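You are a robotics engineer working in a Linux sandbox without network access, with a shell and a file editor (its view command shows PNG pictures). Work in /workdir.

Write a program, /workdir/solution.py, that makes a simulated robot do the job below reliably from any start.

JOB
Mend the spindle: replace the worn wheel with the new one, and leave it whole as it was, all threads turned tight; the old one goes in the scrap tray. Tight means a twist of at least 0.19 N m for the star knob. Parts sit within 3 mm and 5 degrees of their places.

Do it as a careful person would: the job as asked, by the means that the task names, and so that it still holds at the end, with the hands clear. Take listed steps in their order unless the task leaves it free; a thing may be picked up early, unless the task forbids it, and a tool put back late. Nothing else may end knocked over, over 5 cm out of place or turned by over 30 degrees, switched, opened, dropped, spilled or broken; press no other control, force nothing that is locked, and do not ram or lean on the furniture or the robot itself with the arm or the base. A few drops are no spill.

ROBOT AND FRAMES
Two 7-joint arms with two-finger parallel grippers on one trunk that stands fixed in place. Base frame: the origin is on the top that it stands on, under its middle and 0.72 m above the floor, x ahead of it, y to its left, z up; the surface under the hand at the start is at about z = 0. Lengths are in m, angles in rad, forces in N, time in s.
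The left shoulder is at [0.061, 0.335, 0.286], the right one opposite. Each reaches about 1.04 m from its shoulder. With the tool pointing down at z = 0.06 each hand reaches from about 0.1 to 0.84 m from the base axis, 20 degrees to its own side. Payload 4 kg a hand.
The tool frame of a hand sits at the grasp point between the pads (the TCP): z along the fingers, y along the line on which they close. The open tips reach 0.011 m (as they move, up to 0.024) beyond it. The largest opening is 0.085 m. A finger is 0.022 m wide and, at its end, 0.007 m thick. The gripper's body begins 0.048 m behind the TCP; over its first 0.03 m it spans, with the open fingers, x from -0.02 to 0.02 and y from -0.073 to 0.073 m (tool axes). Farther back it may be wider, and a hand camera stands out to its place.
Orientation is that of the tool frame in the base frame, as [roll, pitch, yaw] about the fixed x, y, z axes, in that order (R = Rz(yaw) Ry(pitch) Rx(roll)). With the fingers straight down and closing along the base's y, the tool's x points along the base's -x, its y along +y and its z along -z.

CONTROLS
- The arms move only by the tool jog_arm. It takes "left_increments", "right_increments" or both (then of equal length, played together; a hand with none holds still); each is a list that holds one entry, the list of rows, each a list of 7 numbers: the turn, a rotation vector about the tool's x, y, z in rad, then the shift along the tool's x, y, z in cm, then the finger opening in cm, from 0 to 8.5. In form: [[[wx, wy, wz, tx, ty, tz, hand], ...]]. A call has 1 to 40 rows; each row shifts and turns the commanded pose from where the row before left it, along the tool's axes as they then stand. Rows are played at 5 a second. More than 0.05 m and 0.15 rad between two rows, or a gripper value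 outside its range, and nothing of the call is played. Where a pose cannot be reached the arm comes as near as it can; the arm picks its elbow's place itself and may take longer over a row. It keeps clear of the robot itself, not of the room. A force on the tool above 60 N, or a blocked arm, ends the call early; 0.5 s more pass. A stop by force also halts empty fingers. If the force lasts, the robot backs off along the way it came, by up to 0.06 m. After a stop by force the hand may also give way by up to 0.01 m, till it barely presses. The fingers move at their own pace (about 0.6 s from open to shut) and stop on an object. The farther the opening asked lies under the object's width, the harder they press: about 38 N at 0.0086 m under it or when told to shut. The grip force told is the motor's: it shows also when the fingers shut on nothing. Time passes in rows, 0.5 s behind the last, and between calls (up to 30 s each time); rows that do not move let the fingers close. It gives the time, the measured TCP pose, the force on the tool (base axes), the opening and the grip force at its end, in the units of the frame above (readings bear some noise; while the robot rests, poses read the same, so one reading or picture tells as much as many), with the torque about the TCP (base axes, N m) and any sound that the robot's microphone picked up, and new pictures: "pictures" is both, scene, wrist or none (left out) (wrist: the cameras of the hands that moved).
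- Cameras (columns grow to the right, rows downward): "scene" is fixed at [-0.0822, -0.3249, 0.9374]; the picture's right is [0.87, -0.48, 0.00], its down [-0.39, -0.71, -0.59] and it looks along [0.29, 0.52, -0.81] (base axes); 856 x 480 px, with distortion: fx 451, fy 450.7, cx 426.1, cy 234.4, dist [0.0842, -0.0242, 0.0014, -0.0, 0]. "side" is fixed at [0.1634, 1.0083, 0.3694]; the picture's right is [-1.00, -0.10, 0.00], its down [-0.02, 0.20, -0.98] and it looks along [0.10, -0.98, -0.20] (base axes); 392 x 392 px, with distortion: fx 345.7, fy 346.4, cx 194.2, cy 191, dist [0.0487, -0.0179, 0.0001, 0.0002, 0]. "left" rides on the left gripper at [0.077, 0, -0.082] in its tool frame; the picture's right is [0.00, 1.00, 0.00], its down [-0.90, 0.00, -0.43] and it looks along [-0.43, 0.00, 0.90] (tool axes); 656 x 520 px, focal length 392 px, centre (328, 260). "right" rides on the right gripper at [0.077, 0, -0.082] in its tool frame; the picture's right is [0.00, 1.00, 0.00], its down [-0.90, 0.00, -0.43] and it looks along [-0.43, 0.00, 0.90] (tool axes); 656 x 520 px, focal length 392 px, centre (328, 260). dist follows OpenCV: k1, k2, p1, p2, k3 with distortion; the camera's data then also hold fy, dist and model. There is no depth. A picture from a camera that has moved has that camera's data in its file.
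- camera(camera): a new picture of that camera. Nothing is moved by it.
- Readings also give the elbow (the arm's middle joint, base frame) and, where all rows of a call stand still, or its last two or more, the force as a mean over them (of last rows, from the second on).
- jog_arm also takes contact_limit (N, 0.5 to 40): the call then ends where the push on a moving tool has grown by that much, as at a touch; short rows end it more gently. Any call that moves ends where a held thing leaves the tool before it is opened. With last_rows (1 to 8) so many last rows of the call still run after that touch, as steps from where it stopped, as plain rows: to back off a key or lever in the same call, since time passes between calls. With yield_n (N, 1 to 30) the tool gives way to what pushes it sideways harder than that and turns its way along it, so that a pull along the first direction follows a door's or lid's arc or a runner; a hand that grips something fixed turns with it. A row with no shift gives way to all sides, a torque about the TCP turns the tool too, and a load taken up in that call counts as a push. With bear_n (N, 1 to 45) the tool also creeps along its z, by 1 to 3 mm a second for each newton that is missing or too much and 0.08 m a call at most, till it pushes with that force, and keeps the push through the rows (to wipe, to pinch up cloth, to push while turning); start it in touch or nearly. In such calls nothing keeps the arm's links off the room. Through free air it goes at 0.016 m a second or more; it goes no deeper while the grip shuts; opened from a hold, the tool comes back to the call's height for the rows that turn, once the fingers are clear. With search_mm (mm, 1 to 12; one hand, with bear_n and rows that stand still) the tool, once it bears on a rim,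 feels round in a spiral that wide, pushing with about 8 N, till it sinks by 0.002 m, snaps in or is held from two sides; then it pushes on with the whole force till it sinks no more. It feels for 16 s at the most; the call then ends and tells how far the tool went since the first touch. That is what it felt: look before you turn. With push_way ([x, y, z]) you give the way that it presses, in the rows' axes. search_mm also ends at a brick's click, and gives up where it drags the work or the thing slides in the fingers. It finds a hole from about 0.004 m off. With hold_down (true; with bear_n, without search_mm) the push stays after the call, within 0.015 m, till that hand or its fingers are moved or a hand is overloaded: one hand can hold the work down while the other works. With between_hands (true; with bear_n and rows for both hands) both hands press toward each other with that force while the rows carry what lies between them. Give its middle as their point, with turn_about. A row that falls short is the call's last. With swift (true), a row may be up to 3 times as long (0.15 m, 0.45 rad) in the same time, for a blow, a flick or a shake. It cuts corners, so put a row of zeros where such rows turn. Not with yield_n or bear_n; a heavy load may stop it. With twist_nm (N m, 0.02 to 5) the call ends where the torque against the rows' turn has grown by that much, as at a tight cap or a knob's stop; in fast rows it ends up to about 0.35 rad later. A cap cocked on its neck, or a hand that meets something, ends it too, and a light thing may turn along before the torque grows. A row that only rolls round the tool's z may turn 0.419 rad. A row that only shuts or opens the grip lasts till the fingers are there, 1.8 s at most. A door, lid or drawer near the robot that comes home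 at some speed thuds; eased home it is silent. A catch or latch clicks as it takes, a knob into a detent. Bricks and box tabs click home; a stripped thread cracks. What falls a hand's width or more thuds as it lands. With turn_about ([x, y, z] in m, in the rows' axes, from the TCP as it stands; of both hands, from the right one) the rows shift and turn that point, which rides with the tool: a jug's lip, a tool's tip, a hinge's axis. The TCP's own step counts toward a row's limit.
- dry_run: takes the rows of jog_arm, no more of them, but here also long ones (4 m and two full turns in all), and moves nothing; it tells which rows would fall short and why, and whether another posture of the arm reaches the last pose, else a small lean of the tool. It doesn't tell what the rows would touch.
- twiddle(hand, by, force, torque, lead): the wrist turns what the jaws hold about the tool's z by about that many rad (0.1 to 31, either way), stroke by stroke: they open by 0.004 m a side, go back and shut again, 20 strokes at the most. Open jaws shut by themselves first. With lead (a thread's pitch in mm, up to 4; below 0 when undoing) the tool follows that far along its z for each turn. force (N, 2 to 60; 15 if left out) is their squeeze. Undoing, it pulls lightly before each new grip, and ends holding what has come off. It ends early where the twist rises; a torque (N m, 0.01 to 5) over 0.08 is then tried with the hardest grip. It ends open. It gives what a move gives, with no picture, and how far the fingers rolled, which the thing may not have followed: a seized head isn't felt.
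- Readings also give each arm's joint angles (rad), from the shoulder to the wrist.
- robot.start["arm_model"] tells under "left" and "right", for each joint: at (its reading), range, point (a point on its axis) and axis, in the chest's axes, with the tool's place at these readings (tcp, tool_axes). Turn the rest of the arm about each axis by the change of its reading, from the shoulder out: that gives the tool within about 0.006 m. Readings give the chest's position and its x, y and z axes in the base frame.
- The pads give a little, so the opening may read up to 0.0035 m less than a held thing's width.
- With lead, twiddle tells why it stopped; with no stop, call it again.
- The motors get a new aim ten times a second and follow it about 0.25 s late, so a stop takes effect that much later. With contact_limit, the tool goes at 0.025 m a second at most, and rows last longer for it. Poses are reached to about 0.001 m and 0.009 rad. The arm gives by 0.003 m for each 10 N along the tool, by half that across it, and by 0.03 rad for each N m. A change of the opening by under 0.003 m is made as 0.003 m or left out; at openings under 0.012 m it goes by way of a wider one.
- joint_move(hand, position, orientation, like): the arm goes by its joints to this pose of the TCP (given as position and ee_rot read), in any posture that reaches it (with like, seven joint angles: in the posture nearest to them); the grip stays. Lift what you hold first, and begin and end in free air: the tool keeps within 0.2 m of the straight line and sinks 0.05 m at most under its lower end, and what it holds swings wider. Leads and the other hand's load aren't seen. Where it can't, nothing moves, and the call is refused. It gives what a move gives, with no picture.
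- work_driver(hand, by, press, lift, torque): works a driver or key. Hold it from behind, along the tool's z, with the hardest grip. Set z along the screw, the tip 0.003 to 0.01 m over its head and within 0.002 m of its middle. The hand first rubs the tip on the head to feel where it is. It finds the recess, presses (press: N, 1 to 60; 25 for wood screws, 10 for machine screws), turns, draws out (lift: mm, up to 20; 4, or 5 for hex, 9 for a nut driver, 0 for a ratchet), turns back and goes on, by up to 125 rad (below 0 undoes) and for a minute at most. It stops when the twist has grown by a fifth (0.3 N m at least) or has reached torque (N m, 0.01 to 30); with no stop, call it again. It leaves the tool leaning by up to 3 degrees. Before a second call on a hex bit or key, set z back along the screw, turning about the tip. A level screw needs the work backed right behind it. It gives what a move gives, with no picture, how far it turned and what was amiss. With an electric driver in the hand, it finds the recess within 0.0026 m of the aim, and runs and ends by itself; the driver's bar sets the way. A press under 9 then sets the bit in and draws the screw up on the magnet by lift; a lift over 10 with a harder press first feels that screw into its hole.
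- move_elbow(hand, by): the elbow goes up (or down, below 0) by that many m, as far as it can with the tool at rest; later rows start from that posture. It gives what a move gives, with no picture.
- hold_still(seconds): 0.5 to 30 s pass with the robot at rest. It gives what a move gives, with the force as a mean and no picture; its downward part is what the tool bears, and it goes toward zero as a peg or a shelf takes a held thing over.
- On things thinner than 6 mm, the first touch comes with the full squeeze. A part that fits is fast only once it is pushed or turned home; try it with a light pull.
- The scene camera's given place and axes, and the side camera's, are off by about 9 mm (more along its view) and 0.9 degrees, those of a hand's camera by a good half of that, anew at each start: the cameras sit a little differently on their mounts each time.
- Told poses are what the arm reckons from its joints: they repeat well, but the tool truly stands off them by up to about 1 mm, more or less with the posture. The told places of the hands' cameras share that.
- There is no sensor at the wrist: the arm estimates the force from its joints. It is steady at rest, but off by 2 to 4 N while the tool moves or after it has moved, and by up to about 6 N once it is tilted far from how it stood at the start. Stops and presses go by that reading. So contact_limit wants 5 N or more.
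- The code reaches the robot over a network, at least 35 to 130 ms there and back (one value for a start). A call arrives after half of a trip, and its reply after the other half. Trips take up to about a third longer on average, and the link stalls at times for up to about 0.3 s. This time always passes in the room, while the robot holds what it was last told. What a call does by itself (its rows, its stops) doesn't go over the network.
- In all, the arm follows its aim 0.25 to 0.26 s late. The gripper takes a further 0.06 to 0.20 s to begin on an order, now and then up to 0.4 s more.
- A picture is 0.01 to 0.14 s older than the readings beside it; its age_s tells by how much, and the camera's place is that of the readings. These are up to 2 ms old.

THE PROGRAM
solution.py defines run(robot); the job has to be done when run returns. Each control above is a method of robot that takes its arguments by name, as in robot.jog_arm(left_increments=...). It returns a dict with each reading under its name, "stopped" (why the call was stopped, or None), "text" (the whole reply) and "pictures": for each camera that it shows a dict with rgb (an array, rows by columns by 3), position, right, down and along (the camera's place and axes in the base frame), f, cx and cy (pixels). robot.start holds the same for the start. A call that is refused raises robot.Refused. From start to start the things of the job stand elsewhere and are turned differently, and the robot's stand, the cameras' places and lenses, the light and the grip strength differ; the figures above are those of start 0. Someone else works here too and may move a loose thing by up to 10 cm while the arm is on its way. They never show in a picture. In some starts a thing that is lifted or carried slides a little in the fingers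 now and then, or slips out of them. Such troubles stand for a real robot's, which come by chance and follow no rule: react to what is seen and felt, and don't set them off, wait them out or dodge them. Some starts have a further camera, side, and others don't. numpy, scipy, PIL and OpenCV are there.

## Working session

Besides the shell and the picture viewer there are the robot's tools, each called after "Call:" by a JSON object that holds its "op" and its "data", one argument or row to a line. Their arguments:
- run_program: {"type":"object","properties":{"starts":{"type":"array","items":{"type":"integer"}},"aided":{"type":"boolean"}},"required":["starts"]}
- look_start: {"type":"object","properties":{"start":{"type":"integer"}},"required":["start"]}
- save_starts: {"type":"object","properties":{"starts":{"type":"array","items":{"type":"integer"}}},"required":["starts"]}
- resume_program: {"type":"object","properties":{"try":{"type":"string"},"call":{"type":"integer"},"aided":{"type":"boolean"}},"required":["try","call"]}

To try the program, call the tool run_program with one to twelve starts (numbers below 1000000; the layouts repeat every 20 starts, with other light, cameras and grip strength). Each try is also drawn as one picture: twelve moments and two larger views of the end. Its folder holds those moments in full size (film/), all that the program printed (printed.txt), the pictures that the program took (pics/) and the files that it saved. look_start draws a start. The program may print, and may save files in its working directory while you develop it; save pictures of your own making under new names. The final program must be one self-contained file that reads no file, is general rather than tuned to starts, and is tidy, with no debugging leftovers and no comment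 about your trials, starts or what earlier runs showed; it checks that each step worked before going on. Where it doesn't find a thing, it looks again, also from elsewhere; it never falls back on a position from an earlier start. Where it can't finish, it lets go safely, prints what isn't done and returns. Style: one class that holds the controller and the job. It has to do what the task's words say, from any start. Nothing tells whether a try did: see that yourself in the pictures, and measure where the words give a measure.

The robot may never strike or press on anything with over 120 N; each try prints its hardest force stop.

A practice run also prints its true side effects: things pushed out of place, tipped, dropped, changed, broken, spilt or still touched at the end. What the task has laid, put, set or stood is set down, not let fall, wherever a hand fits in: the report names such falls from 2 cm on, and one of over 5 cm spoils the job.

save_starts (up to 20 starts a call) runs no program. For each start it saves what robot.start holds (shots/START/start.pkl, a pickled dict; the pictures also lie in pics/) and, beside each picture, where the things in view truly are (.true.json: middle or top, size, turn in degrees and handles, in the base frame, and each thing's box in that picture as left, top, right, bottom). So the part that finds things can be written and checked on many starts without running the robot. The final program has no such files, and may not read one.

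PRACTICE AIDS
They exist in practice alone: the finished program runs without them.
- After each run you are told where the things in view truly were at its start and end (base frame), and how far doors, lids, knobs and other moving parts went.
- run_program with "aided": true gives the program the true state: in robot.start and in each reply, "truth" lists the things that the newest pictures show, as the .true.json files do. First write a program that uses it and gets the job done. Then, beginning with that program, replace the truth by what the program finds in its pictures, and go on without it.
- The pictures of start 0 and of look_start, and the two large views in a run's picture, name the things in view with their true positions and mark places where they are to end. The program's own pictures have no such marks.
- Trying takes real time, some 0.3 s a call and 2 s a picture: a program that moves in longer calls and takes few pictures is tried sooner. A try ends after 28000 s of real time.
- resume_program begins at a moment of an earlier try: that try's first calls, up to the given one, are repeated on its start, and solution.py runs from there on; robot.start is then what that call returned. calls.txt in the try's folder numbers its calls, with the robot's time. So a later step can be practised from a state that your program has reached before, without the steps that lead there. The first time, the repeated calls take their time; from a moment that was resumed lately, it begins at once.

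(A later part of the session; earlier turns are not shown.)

View /workdir/runs/022_start48/film.png

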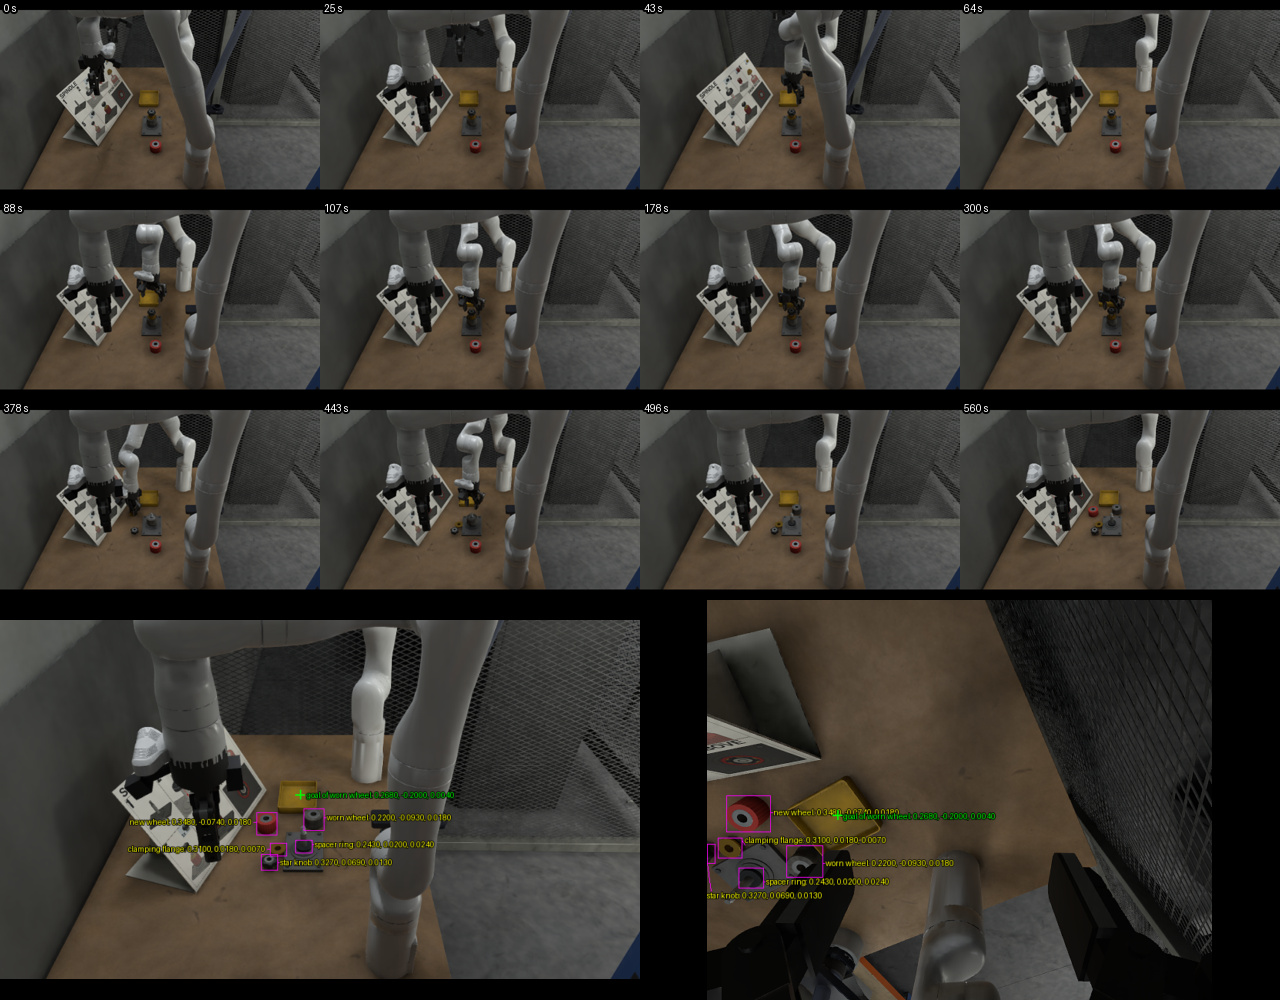

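```bash
cd /workdir/dev; wc -l main.py tail.py d1.py; sed -n 1,420p main.py
```

```text
 1133 main.py
   73 tail.py
   63 d1.py
 1269 total
"""Mend the spindle: take it apart, scrap the worn wheel, fit the new one, screw it tight.

A stance is [x, y, z, yaw, tilt]: the TCP, the heading of the hand's camera side,
and the lean of the fingers about the line on which they close.
"""
from contextlib import suppress
from itertools import chain
from types import SimpleNamespace as Record

import cv2
import numpy as np
from scipy.optimize import least_squares
from scipy.spatial.transform import Rotation

HANDS = ('left', 'right')
UP = np.array([0.0, 0.0, 1.0])
SIDES = np.array([(1, 0), (0, 1), (-1, 0), (0, -1)])
CIRCLE = np.array([(np.cos(a), np.sin(a)) for a in np.arange(12) * np.pi / 6])
UNSEEN, TABLE, GREY, RED, YELLOW, OTHER = range(6)
TABLE_TINT = np.array([0.19, -0.24])  # log(R/G) and log(B/G) of the table, against grey

# Heights count from a part's underside. steps: the radius, bottom and top of the cylinders that
# make it up; rings: the radius and height of each round edge that shows from above; seat: where
# it rests on the spindle; grip and width: the TCP's height and the opening that hold it upright.
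KNOB = Record(name='star knob', colour=GREY, height=0.026, radius=0.021, reversible=False,
              steps=[(0.012, 0.0, 0.009), (0.02, 0.009, 0.026)],
              rings=[(0.01205, 0.026), (0.0062, 0.026)], seat=0.078, grip=0.034, width=0.040)
FLANGE = Record(name='clamping flange', colour=YELLOW, height=0.013, radius=0.021, reversible=False,
                steps=[(0.021, 0.0, 0.004), (0.015, 0.004, 0.013)],
                rings=[(0.01495, 0.013), (0.00835, 0.013), (0.02095, 0.004)],
                seat=0.064, grip=0.0295, width=0.030)
WORN = Record(name='worn wheel', colour=GREY, height=0.036, radius=0.027, reversible=True,
              steps=[(0.0265, 0.0, 0.036)],
              rings=[(0.0264, 0.036), (0.0169, 0.036), (0.00855, 0.036)],
              seat=0.028, grip=0.030, width=0.054)
NEW = Record(**{**vars(WORN), 'name': 'new wheel', 'colour': RED})
PARTS = (KNOB, FLANGE, WORN, NEW)

SHAFT_TOP = 0.092
THREAD_DEPTH = 0.0102
PITCH_MM = 1.75
TIGHT_NM = 0.45
PLATE_TOP, PLATE_HALF = 0.012, np.array([0.065, 0.05])
TRAY_FLOOR = 0.004
TRAY_RIM = 0.025
LEAFLET_WIDTH, LEAFLET_DEPTH, LEAFLET_HEIGHT, LEAFLET_SLOPE = 0.42, 0.195, 0.265, 2.0

WIDE_OPEN = 0.085
WRIST_LENGTH = 0.31
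LOW, HOVER, HIGH = 0.08, 0.15, 0.40  # heights for carrying, for moving about and for looking
TOUCH_N = 8
SQUEEZE, PLAY = 0.012, 0.022  # how far under and over a part's width the jaws shut and open
TILT_RANGE = (-0.85, 1.15)  # how far the hand can lean with its fingertips at the table
ATTEMPTS = 10

CELL = 0.0025
GRID = np.stack(np.meshgrid(np.arange(-0.2, 0.8, CELL), np.arange(-0.75, 0.75, CELL),
                            indexing='ij'), axis=-1)


class SpindleMender:
    def __init__(self, robot):
        self.robot = robot
        self.reading = robot.start
        self.opening = {hand: WIDE_OPEN for hand in HANDS}
        self.mount = {hand: np.zeros(6) for hand in HANDS}  # camera corrections: turn, shift
        self.shoulder, self.spin = {}, {}
        for hand in HANDS:
            model = robot.start['arm_model'][hand]
            self.shoulder[hand] = np.add(robot.start['chest position'], model['point'][1])
            self.spin[hand] = np.sign(model['axis'][0][2])
        self.hand = self.main = 'right'  # the hand in use, and the one that works the spindle
        self.held = None
        self.table = np.zeros(GRID.shape[:2], bool)  # cells seen bare
        self.top = np.any([np.linalg.norm(GRID - shoulder[:2], axis=-1) < 0.08
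                           for shoulder in self.shoulder.values()], axis=0)  # all of the top
        self.inland = self.inset(self.top)
        self.spindle = self.plate = self.tray = self.leaflet = None
        self.place = {part.name: None if part is NEW else 'spindle' for part in PARTS}
        self.loose = {}  # the middle and the axis of each part that lies about
        self.failed = []  # stances in which a grip has just failed

    # ---------------------------------------------------------------- arm motion

    def tool(self):
        turn = Rotation.from_euler('xyz', self.reading[self.hand + '_ee_rot'])
        return np.array(self.reading[self.hand + '_position'], float), turn.as_matrix()

    @staticmethod
    def attitude(stance):
        return Rotation.from_euler('ZXY', [stance[3], np.pi, stance[4]]).as_matrix()

    def polar(self, xy):
        """Bearing and distance of a place from the shoulder."""
        dx, dy = np.subtract(xy[:2], self.shoulder[self.hand][:2])
        return np.arctan2(dy, dx), np.hypot(dx, dy)

    def stance(self, z=None):
        """The present stance, its yaw unwrapped as the wrist is wound; or at another height."""
        position, axes = self.tool()
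        roll = self.spin[self.hand] * self.reading[self.hand + '_joint angles'][6]
        wound = self.polar(position)[0] + roll
        yaw = wound + (np.arctan2(axes[0, 1], -axes[1, 1]) - wound + np.pi) % (2 * np.pi) - np.pi
        return np.array([*position[:2], position[2] if z is None else z, yaw,
                         np.arcsin(axes[2, 0])])

    def sweep(self, start, end, step=0.04):
        """Stances from start to end, in an arc round the shoulder."""
        start, end = np.array(start, float), np.array(end, float)
        first, last = ([*self.polar(stance), *stance[2:]] for stance in (start, end))
        arc = abs(last[0] - first[0]) * max(first[1], last[1])
        length = np.linalg.norm([arc, last[1] - first[1], last[2] - first[2]])
        count = int(max(length / step, np.linalg.norm(end[3:] - start[3:]) / 0.12)) + 1
        way = np.linspace(first, last, count + 1)[1:]
        around = np.stack([np.cos(way[:, 0]), np.sin(way[:, 0])], axis=1)
        way[:, :2] = self.shoulder[self.hand][:2] + way[:, 1:2] * around
        return list(way)

    def drawn_back(self, stance, z):
        """The stance at height z or more: drawn back along empty fingers, straight up with a load."""
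        way = -UP if self.held else self.attitude([*stance[:4], np.clip(stance[4], -0.6, 0.6)])[:, 2]
        return stance + np.r_[way * max(z - stance[2], 0) / way[2], 0, 0]

    def route(self, start, end, level):
        """Stances that rise from start to a level, cross above all that stands in the way and
        sink to end."""
        first, last = self.drawn_back(start, level), self.drawn_back(end, level)
        step = 0.02 if level < HOVER else 0.04
        across = np.array([first] + self.sweep(first, last, step))
        if level < HOVER:
            across[1:-1, 2] = level
        heights = across[:, 2] + [max(0.0, 0.015 - self.headroom(s, 0.02)) for s in across]
        across[:, 2] = np.minimum(np.maximum.accumulate(heights),
                                  np.maximum.accumulate(heights[::-1])[::-1])
        corners = [start, *across, end]
        return [stance for a, b in zip(corners, corners[1:]) if not np.allclose(a, b)
                for stance in self.sweep(a, b, step + 0.005)]

    def rows(self, way):
        position, axes = self.tool()
        rows = []
        for stance in way:
            next_axes = self.attitude(stance)
            turn = Rotation.from_matrix(axes.T @ next_axes).as_rotvec()
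            shift = axes.T @ (stance[:3] - position)
            rows.append([float(v) for v in (*turn, *shift * 100, self.opening[self.hand] * 100)])
            position, axes = stance[:3], next_axes
        return rows

    def in_reach(self, stance):
        """A quick test of the wrist's distance from the shoulder."""
        wrist = stance[:3] - WRIST_LENGTH * self.attitude(stance)[:, 2]
        return 0.26 < np.linalg.norm(wrist - self.shoulder[self.hand]) < 0.715

    def can_follow(self, way):
        rows = self.rows(way[::-(len(way) // 40 + 1)][::-1])
        try:
            return not rows or 'fall short' not in self.robot.dry_run(
                **{self.hand + '_increments': [rows]})['text']
        except self.robot.Refused:
            return False

    def way_to(self, stance, slack=0.0):
        """A way to a stance, with that much reach to spare round it, or None. Loads go low."""
        if self.in_reach(stance) and self.over_table(stance):
            spare = [stance + [*(slack * side), 0, 0, 0] for side in SIDES if slack]
            for level in (LOW, HOVER) if self.held else (HOVER,):
                way = self.route(self.stance(), stance, level)
                if self.can_follow(way + spare):
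                    return way
        return None

    def can_go(self, stance, slack=0.0):
        return self.way_to(stance, slack) is not None

    def jog(self, rows, **options):
        """Plays rows; returns why they were stopped, or None."""
        for first in range(0, len(rows), 40):
            self.reading = self.robot.jog_arm(
                **{self.hand + '_increments': [rows[first:first + 40]]}, pictures='none', **options)
            if self.reading['stopped']:
                return self.reading['stopped']
        return None

    def follow(self, way, **options):
        """Moves along a way that should be free, and checks that the hand got to its end."""
        if way:
            stop = self.jog(self.rows(way), **options)
            if stop or np.linalg.norm(self.tool()[0] - way[-1][:3]) > 0.01:
                raise RuntimeError(f'the {self.hand} hand stopped on its way: {stop or "no reach"}')

    def travel(self, stance):
        self.follow(self.way_to(stance) or self.route(self.stance(), stance, HOVER))

    def shift(self, stance, step=0.03, **options):
        self.follow(self.sweep(self.stance(), stance, step), **options)

    def settle(self, stance):
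        """Brings the hand exactly to a stance close by; the arm overshoots very short steps."""
        for _ in range(4):
            position, axes = self.tool()
            askew = Rotation.from_matrix(axes.T @ self.attitude(stance)).magnitude()
            miss = position - stance[:3]
            if np.linalg.norm(miss) < 0.0003 and askew < 0.005:
                break
            self.shift(stance + [*(0.5 * miss * (np.linalg.norm(miss) < 0.0015)), 0, 0], 0.02)

    def feel_to(self, stance):
        """Moves gently toward a stance till it touches something; returns the height reached."""
        self.jog(self.rows(self.sweep(self.stance(), stance, 0.005)), contact_limit=TOUCH_N)
        return self.tool()[0][2]

    def rise(self, z=HOVER, step=0.03):
        """Draws the hand back from the work, another way if the robot itself hinders that."""
        start = self.stance()
        if start[2] < z:
            ends = [self.drawn_back(start, z), self.stance(z)]
            ends += [self.stance(z) + [*(0.3 * (z - start[2]) * side), 0, 0, 0] for side in SIDES]
            ways = [self.sweep(start, end, step) for end in ends]
            self.follow(next((way for way in ways if self.can_follow(way)), ways[1]))

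    def row(self, roll=0.0, advance=0.0):
        """A row that only turns about the fingers or moves along them."""
        return [0.0, 0.0, roll, 0.0, 0.0, advance * 100, self.opening[self.hand] * 100]

    def set_jaws(self, opening):
        self.opening[self.hand] = min(opening, WIDE_OPEN)
        self.jog([self.row()] * 2)

    def jaws_span(self, width):
        return abs(self.reading[self.hand + '_grip_width'] - width) < 0.006

    def check_hold(self):
        if not self.jaws_span(self.held.width):
            raise RuntimeError(f'the {self.held.part.name} has left the fingers')

    def use(self, hand):
        """Changes hands, with the other one out of the way."""
        if hand != self.hand:
            self.travel(self.home())
            self.hand = hand

    def home(self):
        """A stance high up, as far to the hand's own side as the table goes."""
        shoulder = self.shoulder[self.hand]
        for bearing in np.sign(shoulder[1]) * np.arange(0.6, -0.9, -0.1):
            ahead = np.array([np.cos(bearing), np.sin(bearing)])
            home = np.array([*(shoulder[:2] + 0.3 * ahead), HIGH, bearing, 0.0])
            if self.over_table(home):
                break
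        return home

    def go_home(self):
        """Parks the hand with its joints mid-range, so that it has room to move from there."""
        self.jog(self.rows(self.sweep(self.stance(), self.stance(HIGH) * [1, 1, 1, 1, 0])))
        if self.tool()[0][2] < 0.75 * HIGH:
            raise RuntimeError(f'the {self.hand} hand does not get clear of the table')
        home = self.home()
        try:
            self.reading = self.robot.joint_move(
                hand=self.hand, position=home[:3].tolist(),
                orientation=Rotation.from_matrix(self.attitude(home)).as_euler('xyz').tolist(),
                like=[float(self.spin[self.hand] * home[3]), 0.0, 0.0, 1.5, 0.0, 1.6, 0.0])
        except self.robot.Refused:
            self.travel(home)

    # ---------------------------------------------------------------- room for the hand

    def hand_points(self, stance):
        """Points on the fingers, the gripper, its camera, the wrist and the load."""
        half = (self.held.width if self.held else self.opening[self.hand]) / 2
        finger = [(half - 0.008, 0.021), (half + 0.007, 0.021), (half + 0.014, -0.005),
                  (half + 0.026, -0.028), (0.073, -0.048), (0.04, -0.048), (0.015, -0.048)]
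        body = [(0.04, -0.065), (0.068, -0.075), (0.093, -0.09), (-0.04, -0.08), (-0.06, -0.1)]
        points = [(x, side * y, z) for y, z in finger for side in (-1, 1) for x in (-0.012, 0.012)]
        points += [(x, y, z) for y in np.linspace(-0.045, 0.045, 5) for x, z in body]
        points += [(*xy, z) for xy in 0.06 * CIRCLE for z in np.arange(-0.36, -0.12, 0.035)]
        if self.held:
            points += list(self.ring_points(self.corners(self.held.part), self.held.offset[None],
                                            self.held.axis[None], 12).reshape(-1, 3))
        return stance[:3] + np.array(points) @ self.attitude(stance).T

    @staticmethod
    def corners(part):
        return [(radius, height) for radius, *heights in part.steps for height in heights]

    @staticmethod
    def within(box, xy, inset=0.0):
        return np.all(abs((xy - box.centre) @ box.axes.T) < box.half - inset, axis=-1)

    def ground(self, xy, margin=0.0, apart_from=None):
        """The height of what stands at each of some places, with all things widened by margin."""
        columns = [(pose.middle[:2], 0.028, pose.middle[2] + 0.02)
                   for name, pose in self.loose.items() if name != apart_from]
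        if self.spindle is not None:
            columns += [(self.spindle, 0.018, SHAFT_TOP), (self.spindle, 0.021, NEW.seat)]
            columns += [(self.spindle, part.radius, part.seat + part.height)
                        for part in PARTS if self.place[part.name] == 'spindle']
        layers = [height * (np.linalg.norm(xy - centre, axis=-1) < radius + margin)
                  for centre, radius, height in columns]
        if self.plate:
            layers.append(PLATE_TOP * self.within(self.plate, xy, -margin))
        if self.tray:
            inside = self.within(self.tray, xy, 0.009 + margin)
            layers.append(np.where(inside, TRAY_FLOOR, TRAY_RIM)
                          * self.within(self.tray, xy, -0.003 - margin))
        if self.leaflet:
            back, aside = ((xy - self.leaflet.foot) @ self.leaflet.axes.T).T
            layers.append(np.minimum(LEAFLET_SLOPE * (back + margin), LEAFLET_HEIGHT + margin)
                          * (abs(aside) < self.leaflet.half + margin)
                          * (back < LEAFLET_DEPTH + margin))
        return np.max([np.zeros(len(xy)), *layers], axis=0)

    def headroom(self, stance, margin, apart_from=None):
        """How far the hand stands above the things on the table, these widened by margin."""
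        points = self.hand_points(stance)
        return np.min(points[:, 2] - self.ground(points[:, :2], margin, apart_from))

    @staticmethod
    def cells(xy):
        index = np.round((np.asarray(xy)[..., :2] - GRID[0, 0]) / CELL).astype(int)
        return tuple(np.moveaxis(np.clip(index, 0, np.subtract(GRID.shape[:2], 1)), -1, 0))

    @staticmethod
    def inset(mask):
        """For each cell, its distance from the mask's border."""
        return cv2.distanceTransform(mask.astype(np.uint8), cv2.DIST_L2, 5) * CELL

    @staticmethod
    def around(xy, radius):
        return np.linalg.norm(GRID - xy[:2], axis=-1) < radius

    def over_table(self, stance):
        """Whether the whole hand is over the top, and so clear of any wall behind it."""
        return np.all(self.inland[self.cells(self.hand_points(stance))] > 0.02)

    def stances_at(self, point, offset, tilt, yaws=None, apart_from=None):
        """Stances that bring the tool's point offset to a point, or a little above it where the
        hand needs the room; each with a cost for being cramped or twisted, the cheapest first."""
        bearing = self.polar(point)[0]
        twists = (np.linspace(-2.1, 2.1, 15) if yaws is None
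                  else (np.array(yaws) - bearing + np.pi) % (2 * np.pi) - np.pi)
        options = []
        for twist in twists[abs(twists) < 2.6]:
            stance = np.array([*point, bearing + twist, tilt])
            stance[:3] -= self.attitude(stance) @ offset
            lift = max(0.0, 0.003 - self.headroom(stance, 0.0, apart_from))
            stance[2] += lift
            if lift < 0.014 and self.in_reach(stance) and self.over_table(stance):
                cramped = sum(self.headroom(stance, m, apart_from) < 0.002 for m in (0.01, 0.025))
                options.append(Record(stance=stance, cost=0.3 * abs(twist) + cramped + 100 * lift))
        return sorted(options, key=lambda option: option.cost)

    # ---------------------------------------------------------------- pictures

    def view_of(self, picture):
        """A picture with its camera, each pixel's colour class, and its edges."""
        rgb = picture['rgb'].astype(np.float32)
        view = Record(origin=np.array(picture['position'], float),
                      axes=np.array([picture[key] for key in ('right', 'down', 'along')], float),
                      focal=np.array([picture['f'], picture.get('fy', picture['f'])]),
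                      centre=np.array([picture['cx'], picture['cy']]),
                      dist=picture.get('dist', (0, 0)), mount=np.zeros(6),
                      shade=cv2.GaussianBlur(np.sqrt(rgb), (0, 0), 0.8))
        logs = np.log(cv2.GaussianBlur(rgb, (0, 0), 1.2) + 1)
        tint = logs[..., [0, 2]] - logs[..., [1]]
        # The camera's colour cast is the one under which both grey and the table are common.
        counts = np.histogram2d(*tint[::2, ::2].reshape(-1, 2).T, 200, [(-1, 1)] * 2)[0]
        counts = cv2.GaussianBlur(counts, (0, 0), 2.5)
        paired = counts * np.roll(counts, np.round(-100 * TABLE_TINT).astype(int), axis=(0, 1))
        tint -= (np.array(np.unravel_index(paired.argmax(), paired.shape)) + 0.5) / 100 - 1
        view.colour = np.select(
            [np.linalg.norm(tint - TABLE_TINT, axis=-1) < 0.13, np.linalg.norm(tint, axis=-1) < 0.17,
             tint[..., 1] < -0.48, tint[..., 0] > 0.38], [TABLE, GREY, YELLOW, RED], OTHER)
        return view

    def look(self):
        """A view from the camera of the hand in use, without the fingers and what they hold."""
        view = self.view_of(self.robot.camera(camera=self.hand)['pictures'][self.hand])
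        view.mount = self.mount[self.hand]
        rows, columns = np.indices(view.colour.shape)
        if self.held or self.opening[self.hand] < WIDE_OPEN:
            view.colour[rows > (240 if self.held else 285)] = UNSEEN
        view.colour[(rows > 285) & (abs(columns - view.centre[0]) > 105)] = UNSEEN
        return view

    @staticmethod
    def project(view, points):
        """Pixels of points in the base frame; far off the picture for those outside its view."""
        local = (points - view.origin) @ view.axes.T - view.mount[3:]
        local = local @ Rotation.from_rotvec(view.mount[:3]).as_matrix()
        flat = local[..., :2] / np.maximum(local[..., 2:], 1e-6)
        square = np.minimum(np.sum(flat ** 2, axis=-1, keepdims=True), 1.7)
        flat *= 1 + view.dist[0] * square + view.dist[1] * square ** 2
        return np.clip(flat * view.focal + view.centre, -1e4, 1e4)

    @staticmethod
    def sample(image, pixels, how=cv2.INTER_LINEAR):
        return cv2.remap(image, pixels.astype(np.float32), None, how)

    def plan(self, view, z):
        """The colour classes of a view, laid on the grid at height z, without the robot's feet
        and the leaflet."""
        colour = view.colour.astype(np.uint8)
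        feet = [(self.shoulder[hand][:2], 0.065) for hand in HANDS] + [((0, 0), 0.06)]
        solids = [[(*xy, h) for xy in centre + radius * CIRCLE for h in (0, 0.12)]
                  for centre, radius in feet]
        if self.leaflet:
            solids.append([(*(self.leaflet.foot + [back, aside] @ self.leaflet.axes), h)
                           for aside in np.linspace(-1, 1, 9) * (self.leaflet.half + 0.005)
                           for h in np.linspace(0, LEAFLET_HEIGHT, 9)
                           for back in [h / LEAFLET_SLOPE - 0.005]])
        for solid in solids:
            ahead = np.array(solid)[(solid - view.origin) @ view.axes[2] > 0.03]
            if len(ahead):
                outline = cv2.convexHull(self.project(view, ahead).astype(np.int32))
                cv2.fillConvexPoly(colour, outline, UNSEEN)
        points = np.dstack([GRID, np.full(GRID.shape[:2], z)])
        return self.sample(colour, self.project(view, points), cv2.INTER_NEAREST)
```

```bash
cd /workdir/dev; sed -n 420,800p main.py
```

```text
    @staticmethod
    def patches(mask, trim=3):
        """The connected patches of a mask, the largest first."""
        mask = cv2.morphologyEx(mask.astype(np.uint8), cv2.MORPH_OPEN, np.ones((trim, trim)))
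        count, labels, stats, _ = cv2.connectedComponentsWithStats(mask)
        order = sorted(range(1, count), key=lambda k: -stats[k, cv2.CC_STAT_AREA])
        return [labels == k for k in order[:15]]

    def islands(self, view, z, colour, grounds=(TABLE,)):
        """The boxes round the patches of one colour that lie on such ground."""
        plan = self.plan(view, z)
        for patch in self.patches((plan == colour) & self.top):
            shore = (self.inset(~patch) > 0.008) & (self.inset(~patch) < 0.018)
            if np.mean(np.isin(plan[shore], grounds)) > 0.35:
                centre, size, angle = cv2.minAreaRect(GRID[patch].astype(np.float32))
                axes = Rotation.from_euler('z', angle, degrees=True).as_matrix()[:2, :2].T
                yield Record(centre=np.array(centre), axes=axes, half=np.array(size) / 2)

    def note_table(self, view):
        """Adds the bare table that a view shows to the map of the top."""
        for patch in self.patches(self.plan(view, 0.0) == TABLE, 5):
            if patch.sum() * CELL ** 2 > 0.01:
                self.table |= patch
        outline = cv2.convexHull(np.argwhere(self.table | self.top)[:, ::-1].astype(np.int32))
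        self.top = cv2.fillConvexPoly(np.zeros(self.top.shape, np.uint8), outline, 1) > 0
        self.inland = self.inset(self.top)

    def find_spindle(self, view):
        """The spindle stands on a grey plate, with the knob's bright ring over the brass flange."""
        for box in self.islands(view, 0.01, GREY):
            if 0.04 < min(box.half) and max(box.half) < 0.11:
                found = self.measure(view, KNOB, box.centre, KNOB.seat, 0.04)
                if found is not None and np.any(
                        self.plan(view, FLANGE.seat)[self.around(found, 0.03)] == YELLOW):
                    return found[:2]
        return None

    def find_plate(self):
        """The plate under the spindle is turned so that it covers the least bare table."""
        bare = GRID[self.table & self.around(self.spindle, 0.1)]
        boxes = [Record(centre=self.spindle, axes=np.array([(c, s), (-s, c)]), half=PLATE_HALF)
                 for c, s in ((np.cos(a), np.sin(a)) for a in np.arange(0, np.pi, 0.03))]
        return min(boxes, key=lambda box: self.within(box, bare, -0.005).sum())

    def find_leaflet(self, views):
        """The leaflet is the large grey patch; it leans back from the edge facing the spindle."""
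        self.leaflet = None
        grey = np.any([self.plan(view, 0.0) == GREY for view in views], axis=0)
        patches = self.patches(grey & (self.inland > 0.03) & ~self.table
                               & ~self.around(self.spindle, 0.09))
        if not patches or patches[0].sum() * CELL ** 2 < 0.015:
            return None
        points = GRID[patches[0]]
        corners = cv2.approxPolyDP(cv2.convexHull(points.astype(np.float32)), 0.008, True)[:, 0]
        edges = []
        for a, b in zip(corners, np.roll(corners, -1, axis=0)):
            length = np.linalg.norm(b - a)
            aside = (b - a) / length
            back = np.array([aside[1], -aside[0]])
            back *= np.sign(back @ (points.mean(axis=0) - a))
            facing = back @ (a - self.spindle) / np.linalg.norm((a + b) / 2 - self.spindle)
            edges.append((facing * length, Record(foot=(a + b) / 2, axes=np.array([back, aside]),
                                                  half=max(length / 2, LEAFLET_WIDTH - length / 2))))
        return max(edges, key=lambda edge: edge[0])[1]

    def find_tray(self, view):
        return next((box for box in self.islands(view, TRAY_RIM, YELLOW)
                     if 0.05 < min(box.half) < 0.067 and 0.06 < max(box.half) < 0.077), None)

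    def find_loose(self, view, part):
        """The place of a part that lies somewhere on the table or in the tray, or None."""
        others = [pose.middle[:2] for name, pose in self.loose.items() if name != part.name]
        for box in self.islands(view, part.height / 2, part.colour, (TABLE, YELLOW)):
            if (0.5 < max(box.half) / part.radius < 1.7 and min(box.half) > 0.3 * part.radius
                    and self.inland[self.cells(box.centre)] > 0.04
                    and all(np.linalg.norm(xy - box.centre) > 0.045 for xy in [*others, self.spindle])):
                return box.centre
        return None

    # ---------------------------------------------------------------- fitting round edges

    @staticmethod
    def ring_points(rings, bases, axes, count):
        """Points round each of a part's rings, for each of several poses."""
        first = np.cross(axes, [0.6, 0.8, 0.01])
        first /= np.linalg.norm(first, axis=-1, keepdims=True)
        angles = np.linspace(0, 2 * np.pi, count, endpoint=False)[:, None]
        spokes = np.cos(angles) * first[:, None] + np.sin(angles) * np.cross(axes, first)[:, None]
        return np.stack([(bases + height * axes)[:, None] + radius * spokes
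                         for radius, height in rings], axis=1)

    def outline(self, view, part, bases, axes):
        """Pixels and normals along a part's rings, for each of several poses."""
        pixels = self.project(view, self.ring_points(part.rings, bases, axes, 36))
        along = np.roll(pixels, 1, axis=2) - np.roll(pixels, -1, axis=2)
        normals = along[..., ::-1] * [1, -1] / (np.linalg.norm(along, axis=-1)[..., None] + 1e-9)
        return pixels.reshape(len(bases), -1, 2), normals.reshape(len(bases), -1, 2)

    def edges_near(self, view, pixels, normals):
        """The clearest edge across the outline near each of its points, and whether there is one."""
        steps = np.arange(-4, 4.1, 0.5)
        profile = self.sample(view.shade, pixels[:, None] + steps[:, None] * normals[:, None])
        slope = np.linalg.norm(profile[:, 2:] - profile[:, :-2], axis=-1)
        steps = steps[1:-1]
        best = np.clip(np.argmax(slope * np.exp(-(steps / 3.5) ** 2), axis=1), 1, len(steps) - 2)
        before, peak, after = (slope[np.arange(len(best)), best + k] for k in (-1, 0, 1))
        fine = np.clip(0.5 * (before - after) / np.minimum(before - 2 * peak + after, -1e-6), -1, 1)
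        inside = np.all((pixels > 5) & (pixels < np.subtract(view.shade.shape[1::-1], 6)), axis=1)
        return pixels + (steps[best] + 0.5 * fine)[:, None] * normals, inside & (peak > 0.25)

    def fit(self, view, part, pose_of, guesses, spread):
        """Picks the best of the guessed parameters of a part's pose and refines them on its edges.

        spread says how far each may stray from the middle guess where the picture leaves it open.
        """
        smooth = cv2.GaussianBlur(view.shade, (0, 0), 1.0)
        dx, dy = (cv2.Sobel(smooth, cv2.CV_32F, *order) / 8 for order in ((1, 0), (0, 1)))
        xx, yy, xy = (np.sum(a * b, axis=-1) for a, b in ((dx, dx), (dy, dy), (dx, dy)))
        lean = np.dstack([xx - yy, 2 * xy]) / (xx + yy + 0.05)[..., None]
        pixels, normals = self.outline(view, part, *pose_of(guesses))
        doubled = np.stack([normals[..., 0] ** 2 - normals[..., 1] ** 2,
                            2 * normals[..., 0] * normals[..., 1]], axis=-1)
        values = guesses[np.argmax(np.sum(self.sample(lean, pixels) * doubled, axis=(1, 2)))]
        expected = np.median(guesses, axis=0)

        def traced(values):
            return [a[0] for a in self.outline(view, part, *pose_of(values[None]))]

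        def gaps(values):
            return np.sum((traced(values)[0] - edges) * normals, axis=1)

        for slack in (3.0, 2.0, 1.0, 0.7, 0.7):
            pixels, normals = traced(values)
            edges, clear = self.edges_near(view, pixels, normals)
            weights = clear / np.hypot(1, gaps(values) / slack)
            values = least_squares(lambda v: np.r_[weights * gaps(v), (v - expected) / spread],
                                   values, x_scale=spread).x
        good = clear & (abs(gaps(values)) < 1.0)
        return Record(values=values, share=good.mean(), edges=edges, normals=normals, good=good)

    @staticmethod
    def upright(places):
        return places, np.tile(UP, (len(places), 1))

    @staticmethod
    def lattice(*axes):
        return np.stack(np.meshgrid(*axes, indexing='ij'), axis=-1).reshape(-1, len(axes))

    def fit_upright(self, view, part, xy, base, within, height_spread=1e-4):
        step = 1.5 * np.linalg.norm([*xy, base] - view.origin) / view.focal[0]
        across = np.linspace(-within, within, 2 * int(within / step) + 1)
        guesses = self.lattice(across + xy[0], across + xy[1], [base])
        return self.fit(view, part, self.upright, guesses, np.array([0.1, 0.1, height_spread]))

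    def measure(self, view, part, xy, base, within):
        """The underside's middle of an upright part near xy, or None if it isn't there."""
        fit = self.fit_upright(view, part, xy, base, within, 1e-4 if view.mount.any() else 0.003)
        return fit.values if fit.share > 0.55 else None

    def fit_height(self, view, part, xy, lowest, highest):
        """Fits how high an upright part is on the plumb line through xy."""
        guesses = self.lattice([-0.0007, 0, 0.0007], [-0.0007, 0, 0.0007],
                               np.arange(lowest, highest, 0.0005)) + [*xy, 0]
        return self.fit(view, part, self.upright, guesses, np.array([0.0002, 0.0002, 0.1]))

    def held_base(self):
        """The middle of the held part's underside."""
        position, axes = self.tool()
        return position + axes @ self.held.offset

    def note_grip(self):
        """Learns how an upright part sits in the fingers while it still stands at its height."""
        *xy, base = self.held_base()
        fit = self.fit_upright(self.look(), self.held.part, xy, base, 0.003)
        position, axes = self.tool()
        if fit.share > 0.4:
            self.held.offset = axes.T @ (fit.values - position)

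    def note_slide(self):
        """Checks that the part is still held, and sees how far it has slid down in the fingers."""
        self.check_hold()
        *xy, base = self.held_base()
        fit = self.fit_height(self.look(), self.held.part, xy, base - 0.012, base + 0.002)
        if fit.share > 0.4:
            self.held.offset[2] += base - fit.values[2]

    # ---------------------------------------------------------------- finding things

    def lookouts(self, hands=HANDS):
        """Views of the table from high up, from one place after another."""
        for hand in sorted(hands, key=lambda hand: hand != self.hand):
            self.use(hand)
            side = np.sign(self.shoulder[hand][1])
            for x, y, yaw, tilt in [(0.28, 0, 3.14, 0), (0.34, 0, 3.14, 0.35), (0.3, -0.17, 2.6, 0.2),
                                    (0.35, 0.25, 2.0, 0.2), (0.25, -0.05, 1.6, 0.0)]:
                stance = np.array([x, side * y, HIGH, -side * yaw, tilt])
                if self.over_table(stance) and self.can_go(stance):
                    self.travel(stance)
                    yield self.look()

    def survey(self):
        """Finds the leaflet, the spindle, the tray and the new wheel."""
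        views = []
        self.table = np.zeros_like(self.table)
        for view in self.lookouts():
            views.append(view)
            self.note_table(view)
            if self.spindle is None:
                self.spindle = self.find_spindle(view)
            if len(views) < 2 or self.spindle is None:
                continue
            self.plate = self.find_plate()
            self.leaflet = self.find_leaflet(views)
            self.tray = self.first_in(views, self.find_tray)
            wheel = self.first_in(views, lambda view: self.find_loose(view, NEW))
            if self.tray and wheel is not None:
                self.put_on_map(NEW, np.r_[wheel, 0.0])
                return
        raise RuntimeError('the spindle, the tray or the new wheel is nowhere to be seen')

    @staticmethod
    def first_in(views, finder):
        return next((found for found in map(finder, views) if found is not None), None)

    def put_on_map(self, part, base, axis=UP):
        middle = base + axis * part.height / 2
        self.loose[part.name] = Record(base=base, middle=middle, axis=axis)
        self.place[part.name] = 'tray' if self.within(self.tray, middle[:2], 0.015) else 'table'

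    def choose_main_hand(self):
        """The hand that is best placed for the spindle, and if possible for the tray and wheel."""
        def awkwardness(hand):
            far = [np.linalg.norm(xy - self.shoulder[hand][:2])
                   for xy in (self.spindle, self.tray.centre, self.loose[NEW.name].base[:2])]
            return (abs(far[0] - 0.42) + 5 * (not 0.29 < far[0] < 0.6)
                    + sum(not 0.27 < distance < 0.66 for distance in far[1:]))
        self.main = min(HANDS, key=awkwardness)

    def calibrate(self, hand):
        """Views the knob from several sides, to find both the spindle's axis and how the camera
        really sits on the hand."""
        self.use(hand)
        bearing = self.polar(self.spindle)[0]
        sightings = []
        for z, twist, aside in [(0.27, 0, 0), (0.22, -1.6, 0.04), (0.125, -1.6, 0), (0.22, 1.6, -0.04),
                                (0.125, 1.6, 0), (0.19, 0, 0), (0.115, 0, 0)]:
            stance = np.array([*self.spindle, z, bearing + twist, 0.0])
            stance[:3] += aside * self.attitude(stance)[:, 1]
            if not self.can_go(stance):
                continue
            self.travel(stance)
            view = self.look()
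            fit = self.fit_upright(view, KNOB, self.spindle, KNOB.seat, 0.018, 0.01)
            if fit.share > 0.55:
                sightings.append((view, fit))
                if len(sightings) == 1:
                    self.spindle = fit.values[:2]
        if len(sightings) < 4:
            raise RuntimeError('the star knob could not be made out')
        spread = np.array([0.01] * 3 + [0.005] * 3 + [0.1, 0.1, 0.001])
        expected = np.array([0] * 6 + [*self.spindle, KNOB.seat])

        def gaps(values):
            parts = [(values - expected) / spread]
            for view, fit in sightings:
                view.mount = values[:6]
                pixels = self.outline(view, KNOB, *self.upright(values[None, 6:]))[0][0]
                parts.append(0.3 * np.sum((pixels - fit.edges) * fit.normals, axis=1)[fit.good])
            return np.concatenate(parts)

        values = least_squares(gaps, expected, x_scale=spread).x
        # The last view is from where parts are put on, so what it still errs by cancels there.
        view = sightings[-1][0]
        view.mount = self.mount[self.hand] = values[:6]
        self.spindle = self.fit_upright(view, KNOB, values[6:8], KNOB.seat, 0.003).values[:2]

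    def at_spindle(self, z):
        return np.array([*self.spindle, z, self.polar(self.spindle)[0], 0.0])

    def height_on_spindle(self, part):
        """How far above its seat the hand's camera sees a part on the spindle, or None."""
        view = self.look()
        fit = self.fit_height(view, part, self.spindle, part.seat - 0.003, part.seat + 0.02)
        if fit.share > 0.45 and np.linalg.norm(fit.values[:2] - self.spindle) < 0.003:
            return fit.values[2] - part.seat
        return None

    def inspect_spindle(self, part):
        self.use(self.main)
        self.travel(self.at_spindle(HOVER))
        return self.height_on_spindle(part)

    def overlook(self, xy):
        """A view of a place and what is round it, past whatever the hand holds; or None."""
        for height in (0.25, 0.19):
            for option in self.stances_at(np.r_[xy, 0.0], np.array([0.04, 0, height]), 0.0)[:4]:
                if self.can_go(option.stance):
                    self.travel(option.stance)
                    return self.look()
        return None

    def locate_tray(self):
        view = self.overlook(self.tray.centre)
        for view in chain([view] if view else [], self.lookouts([self.hand])):
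            tray = self.find_tray(view)
            if tray:
                self.tray = tray
                return

    def search(self, part):
        """Looks for a part that isn't where it was expected; returns whether it was found."""
        self.loose.pop(part.name, None)
        self.set_jaws(WIDE_OPEN)
        self.reading = self.robot.hold_still(seconds=2)
        if self.place[part.name] != 'table' and self.inspect_spindle(part) is not None:
            self.place[part.name] = 'spindle'
            return True
        for view in self.lookouts():
            self.tray = self.find_tray(view) or self.tray
            xy = self.find_loose(view, part)
            if xy is not None:
                self.put_on_map(part, np.r_[xy, 0.0])
                return True
        return False

    # ---------------------------------------------------------------- taking parts

    def grips(self, part):
        """The ways in which the hand in use could take a loose part. One that has tumbled is best
        taken at a tilt from which the hand can swing it upright."""
        pose = self.loose[part.name]
        standing, level = pose.axis[2] > 0.6, abs(pose.axis[2]) > 0.99
        heading = np.arctan2(pose.axis[1], pose.axis[0])
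        if standing:
            width, waist, depth = part.width, part.grip - 0.016, 0.016
        else:
            width, waist, depth = 2 * part.radius, np.mean(max(part.steps)[1:]), 0.004
        ways = [(tilt, None if level else [heading, heading + np.pi], width)
                for tilt in (0.0, 0.3, -0.3, 0.6, -0.6, *(() if standing else TILT_RANGE))]
        if abs(pose.axis[2]) < 0.3:
            ways.append((0.0, [heading - np.pi / 2, heading + np.pi / 2], part.height))
        for tilt, yaws, span in ways:
            self.opening[self.hand] = span + PLAY
            for grip in self.stances_at(pose.base + waist * pose.axis, np.array([0, 0, depth]),
                                        tilt, yaws, part.name):
                x, _, z = self.attitude(grip.stance).T @ pose.axis
                swing = np.arctan2(x, -z) if span == width else 0.0
                if part.reversible and not standing:
                    swing = (swing + 1.4) % np.pi - 1.4
                grip.hand, grip.width, grip.swing = self.hand, span, np.clip(swing, *TILT_RANGE)
                grip.cost += (6 * abs(swing - grip.swing) + 3 * bool(tilt) * standing + abs(tilt)
                              + 2.8 * (self.hand != self.main) + 10 * (span != width)
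                              + 4 * sum(np.allclose(grip.stance, stance, atol=0.2)
                                        for stance in self.failed))
                yield grip

    def plan_grip(self, part, barred):
        """Picks the best grip that an arm can get to, and makes that hand the one in use."""
        active, grips = self.hand, []
        for self.hand in HANDS:
            opening = self.opening[self.hand]
            grips += [grip for grip in self.grips(part) if (grip.hand, grip.stance[4]) not in barred]
            self.opening[self.hand] = opening
        self.hand = active
        trials = [(grip.cost + 5 * (not slack), slack, grip)
                  for grip in grips for slack in (0.012, 0.0)]
        for _, slack, grip in sorted(trials, key=lambda trial: trial[0]):
            self.use(grip.hand)
            self.opening[self.hand] = grip.width + PLAY
            if self.can_go(grip.stance, slack):
                return grip
        raise RuntimeError(f'no hand can get at the {part.name}')

    def approach_loose(self, part, barred):
        """Brings the open fingers just over a loose part, following it if it has been moved."""
        for _ in range(4):
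            grip, pose = self.plan_grip(part, barred), self.loose[part.name]
            above = grip.stance[2] + part.height + 0.002
            if pose.axis[2] < 0.99:
                self.travel(self.drawn_back(grip.stance, grip.stance[2] + 2 * part.radius))
```

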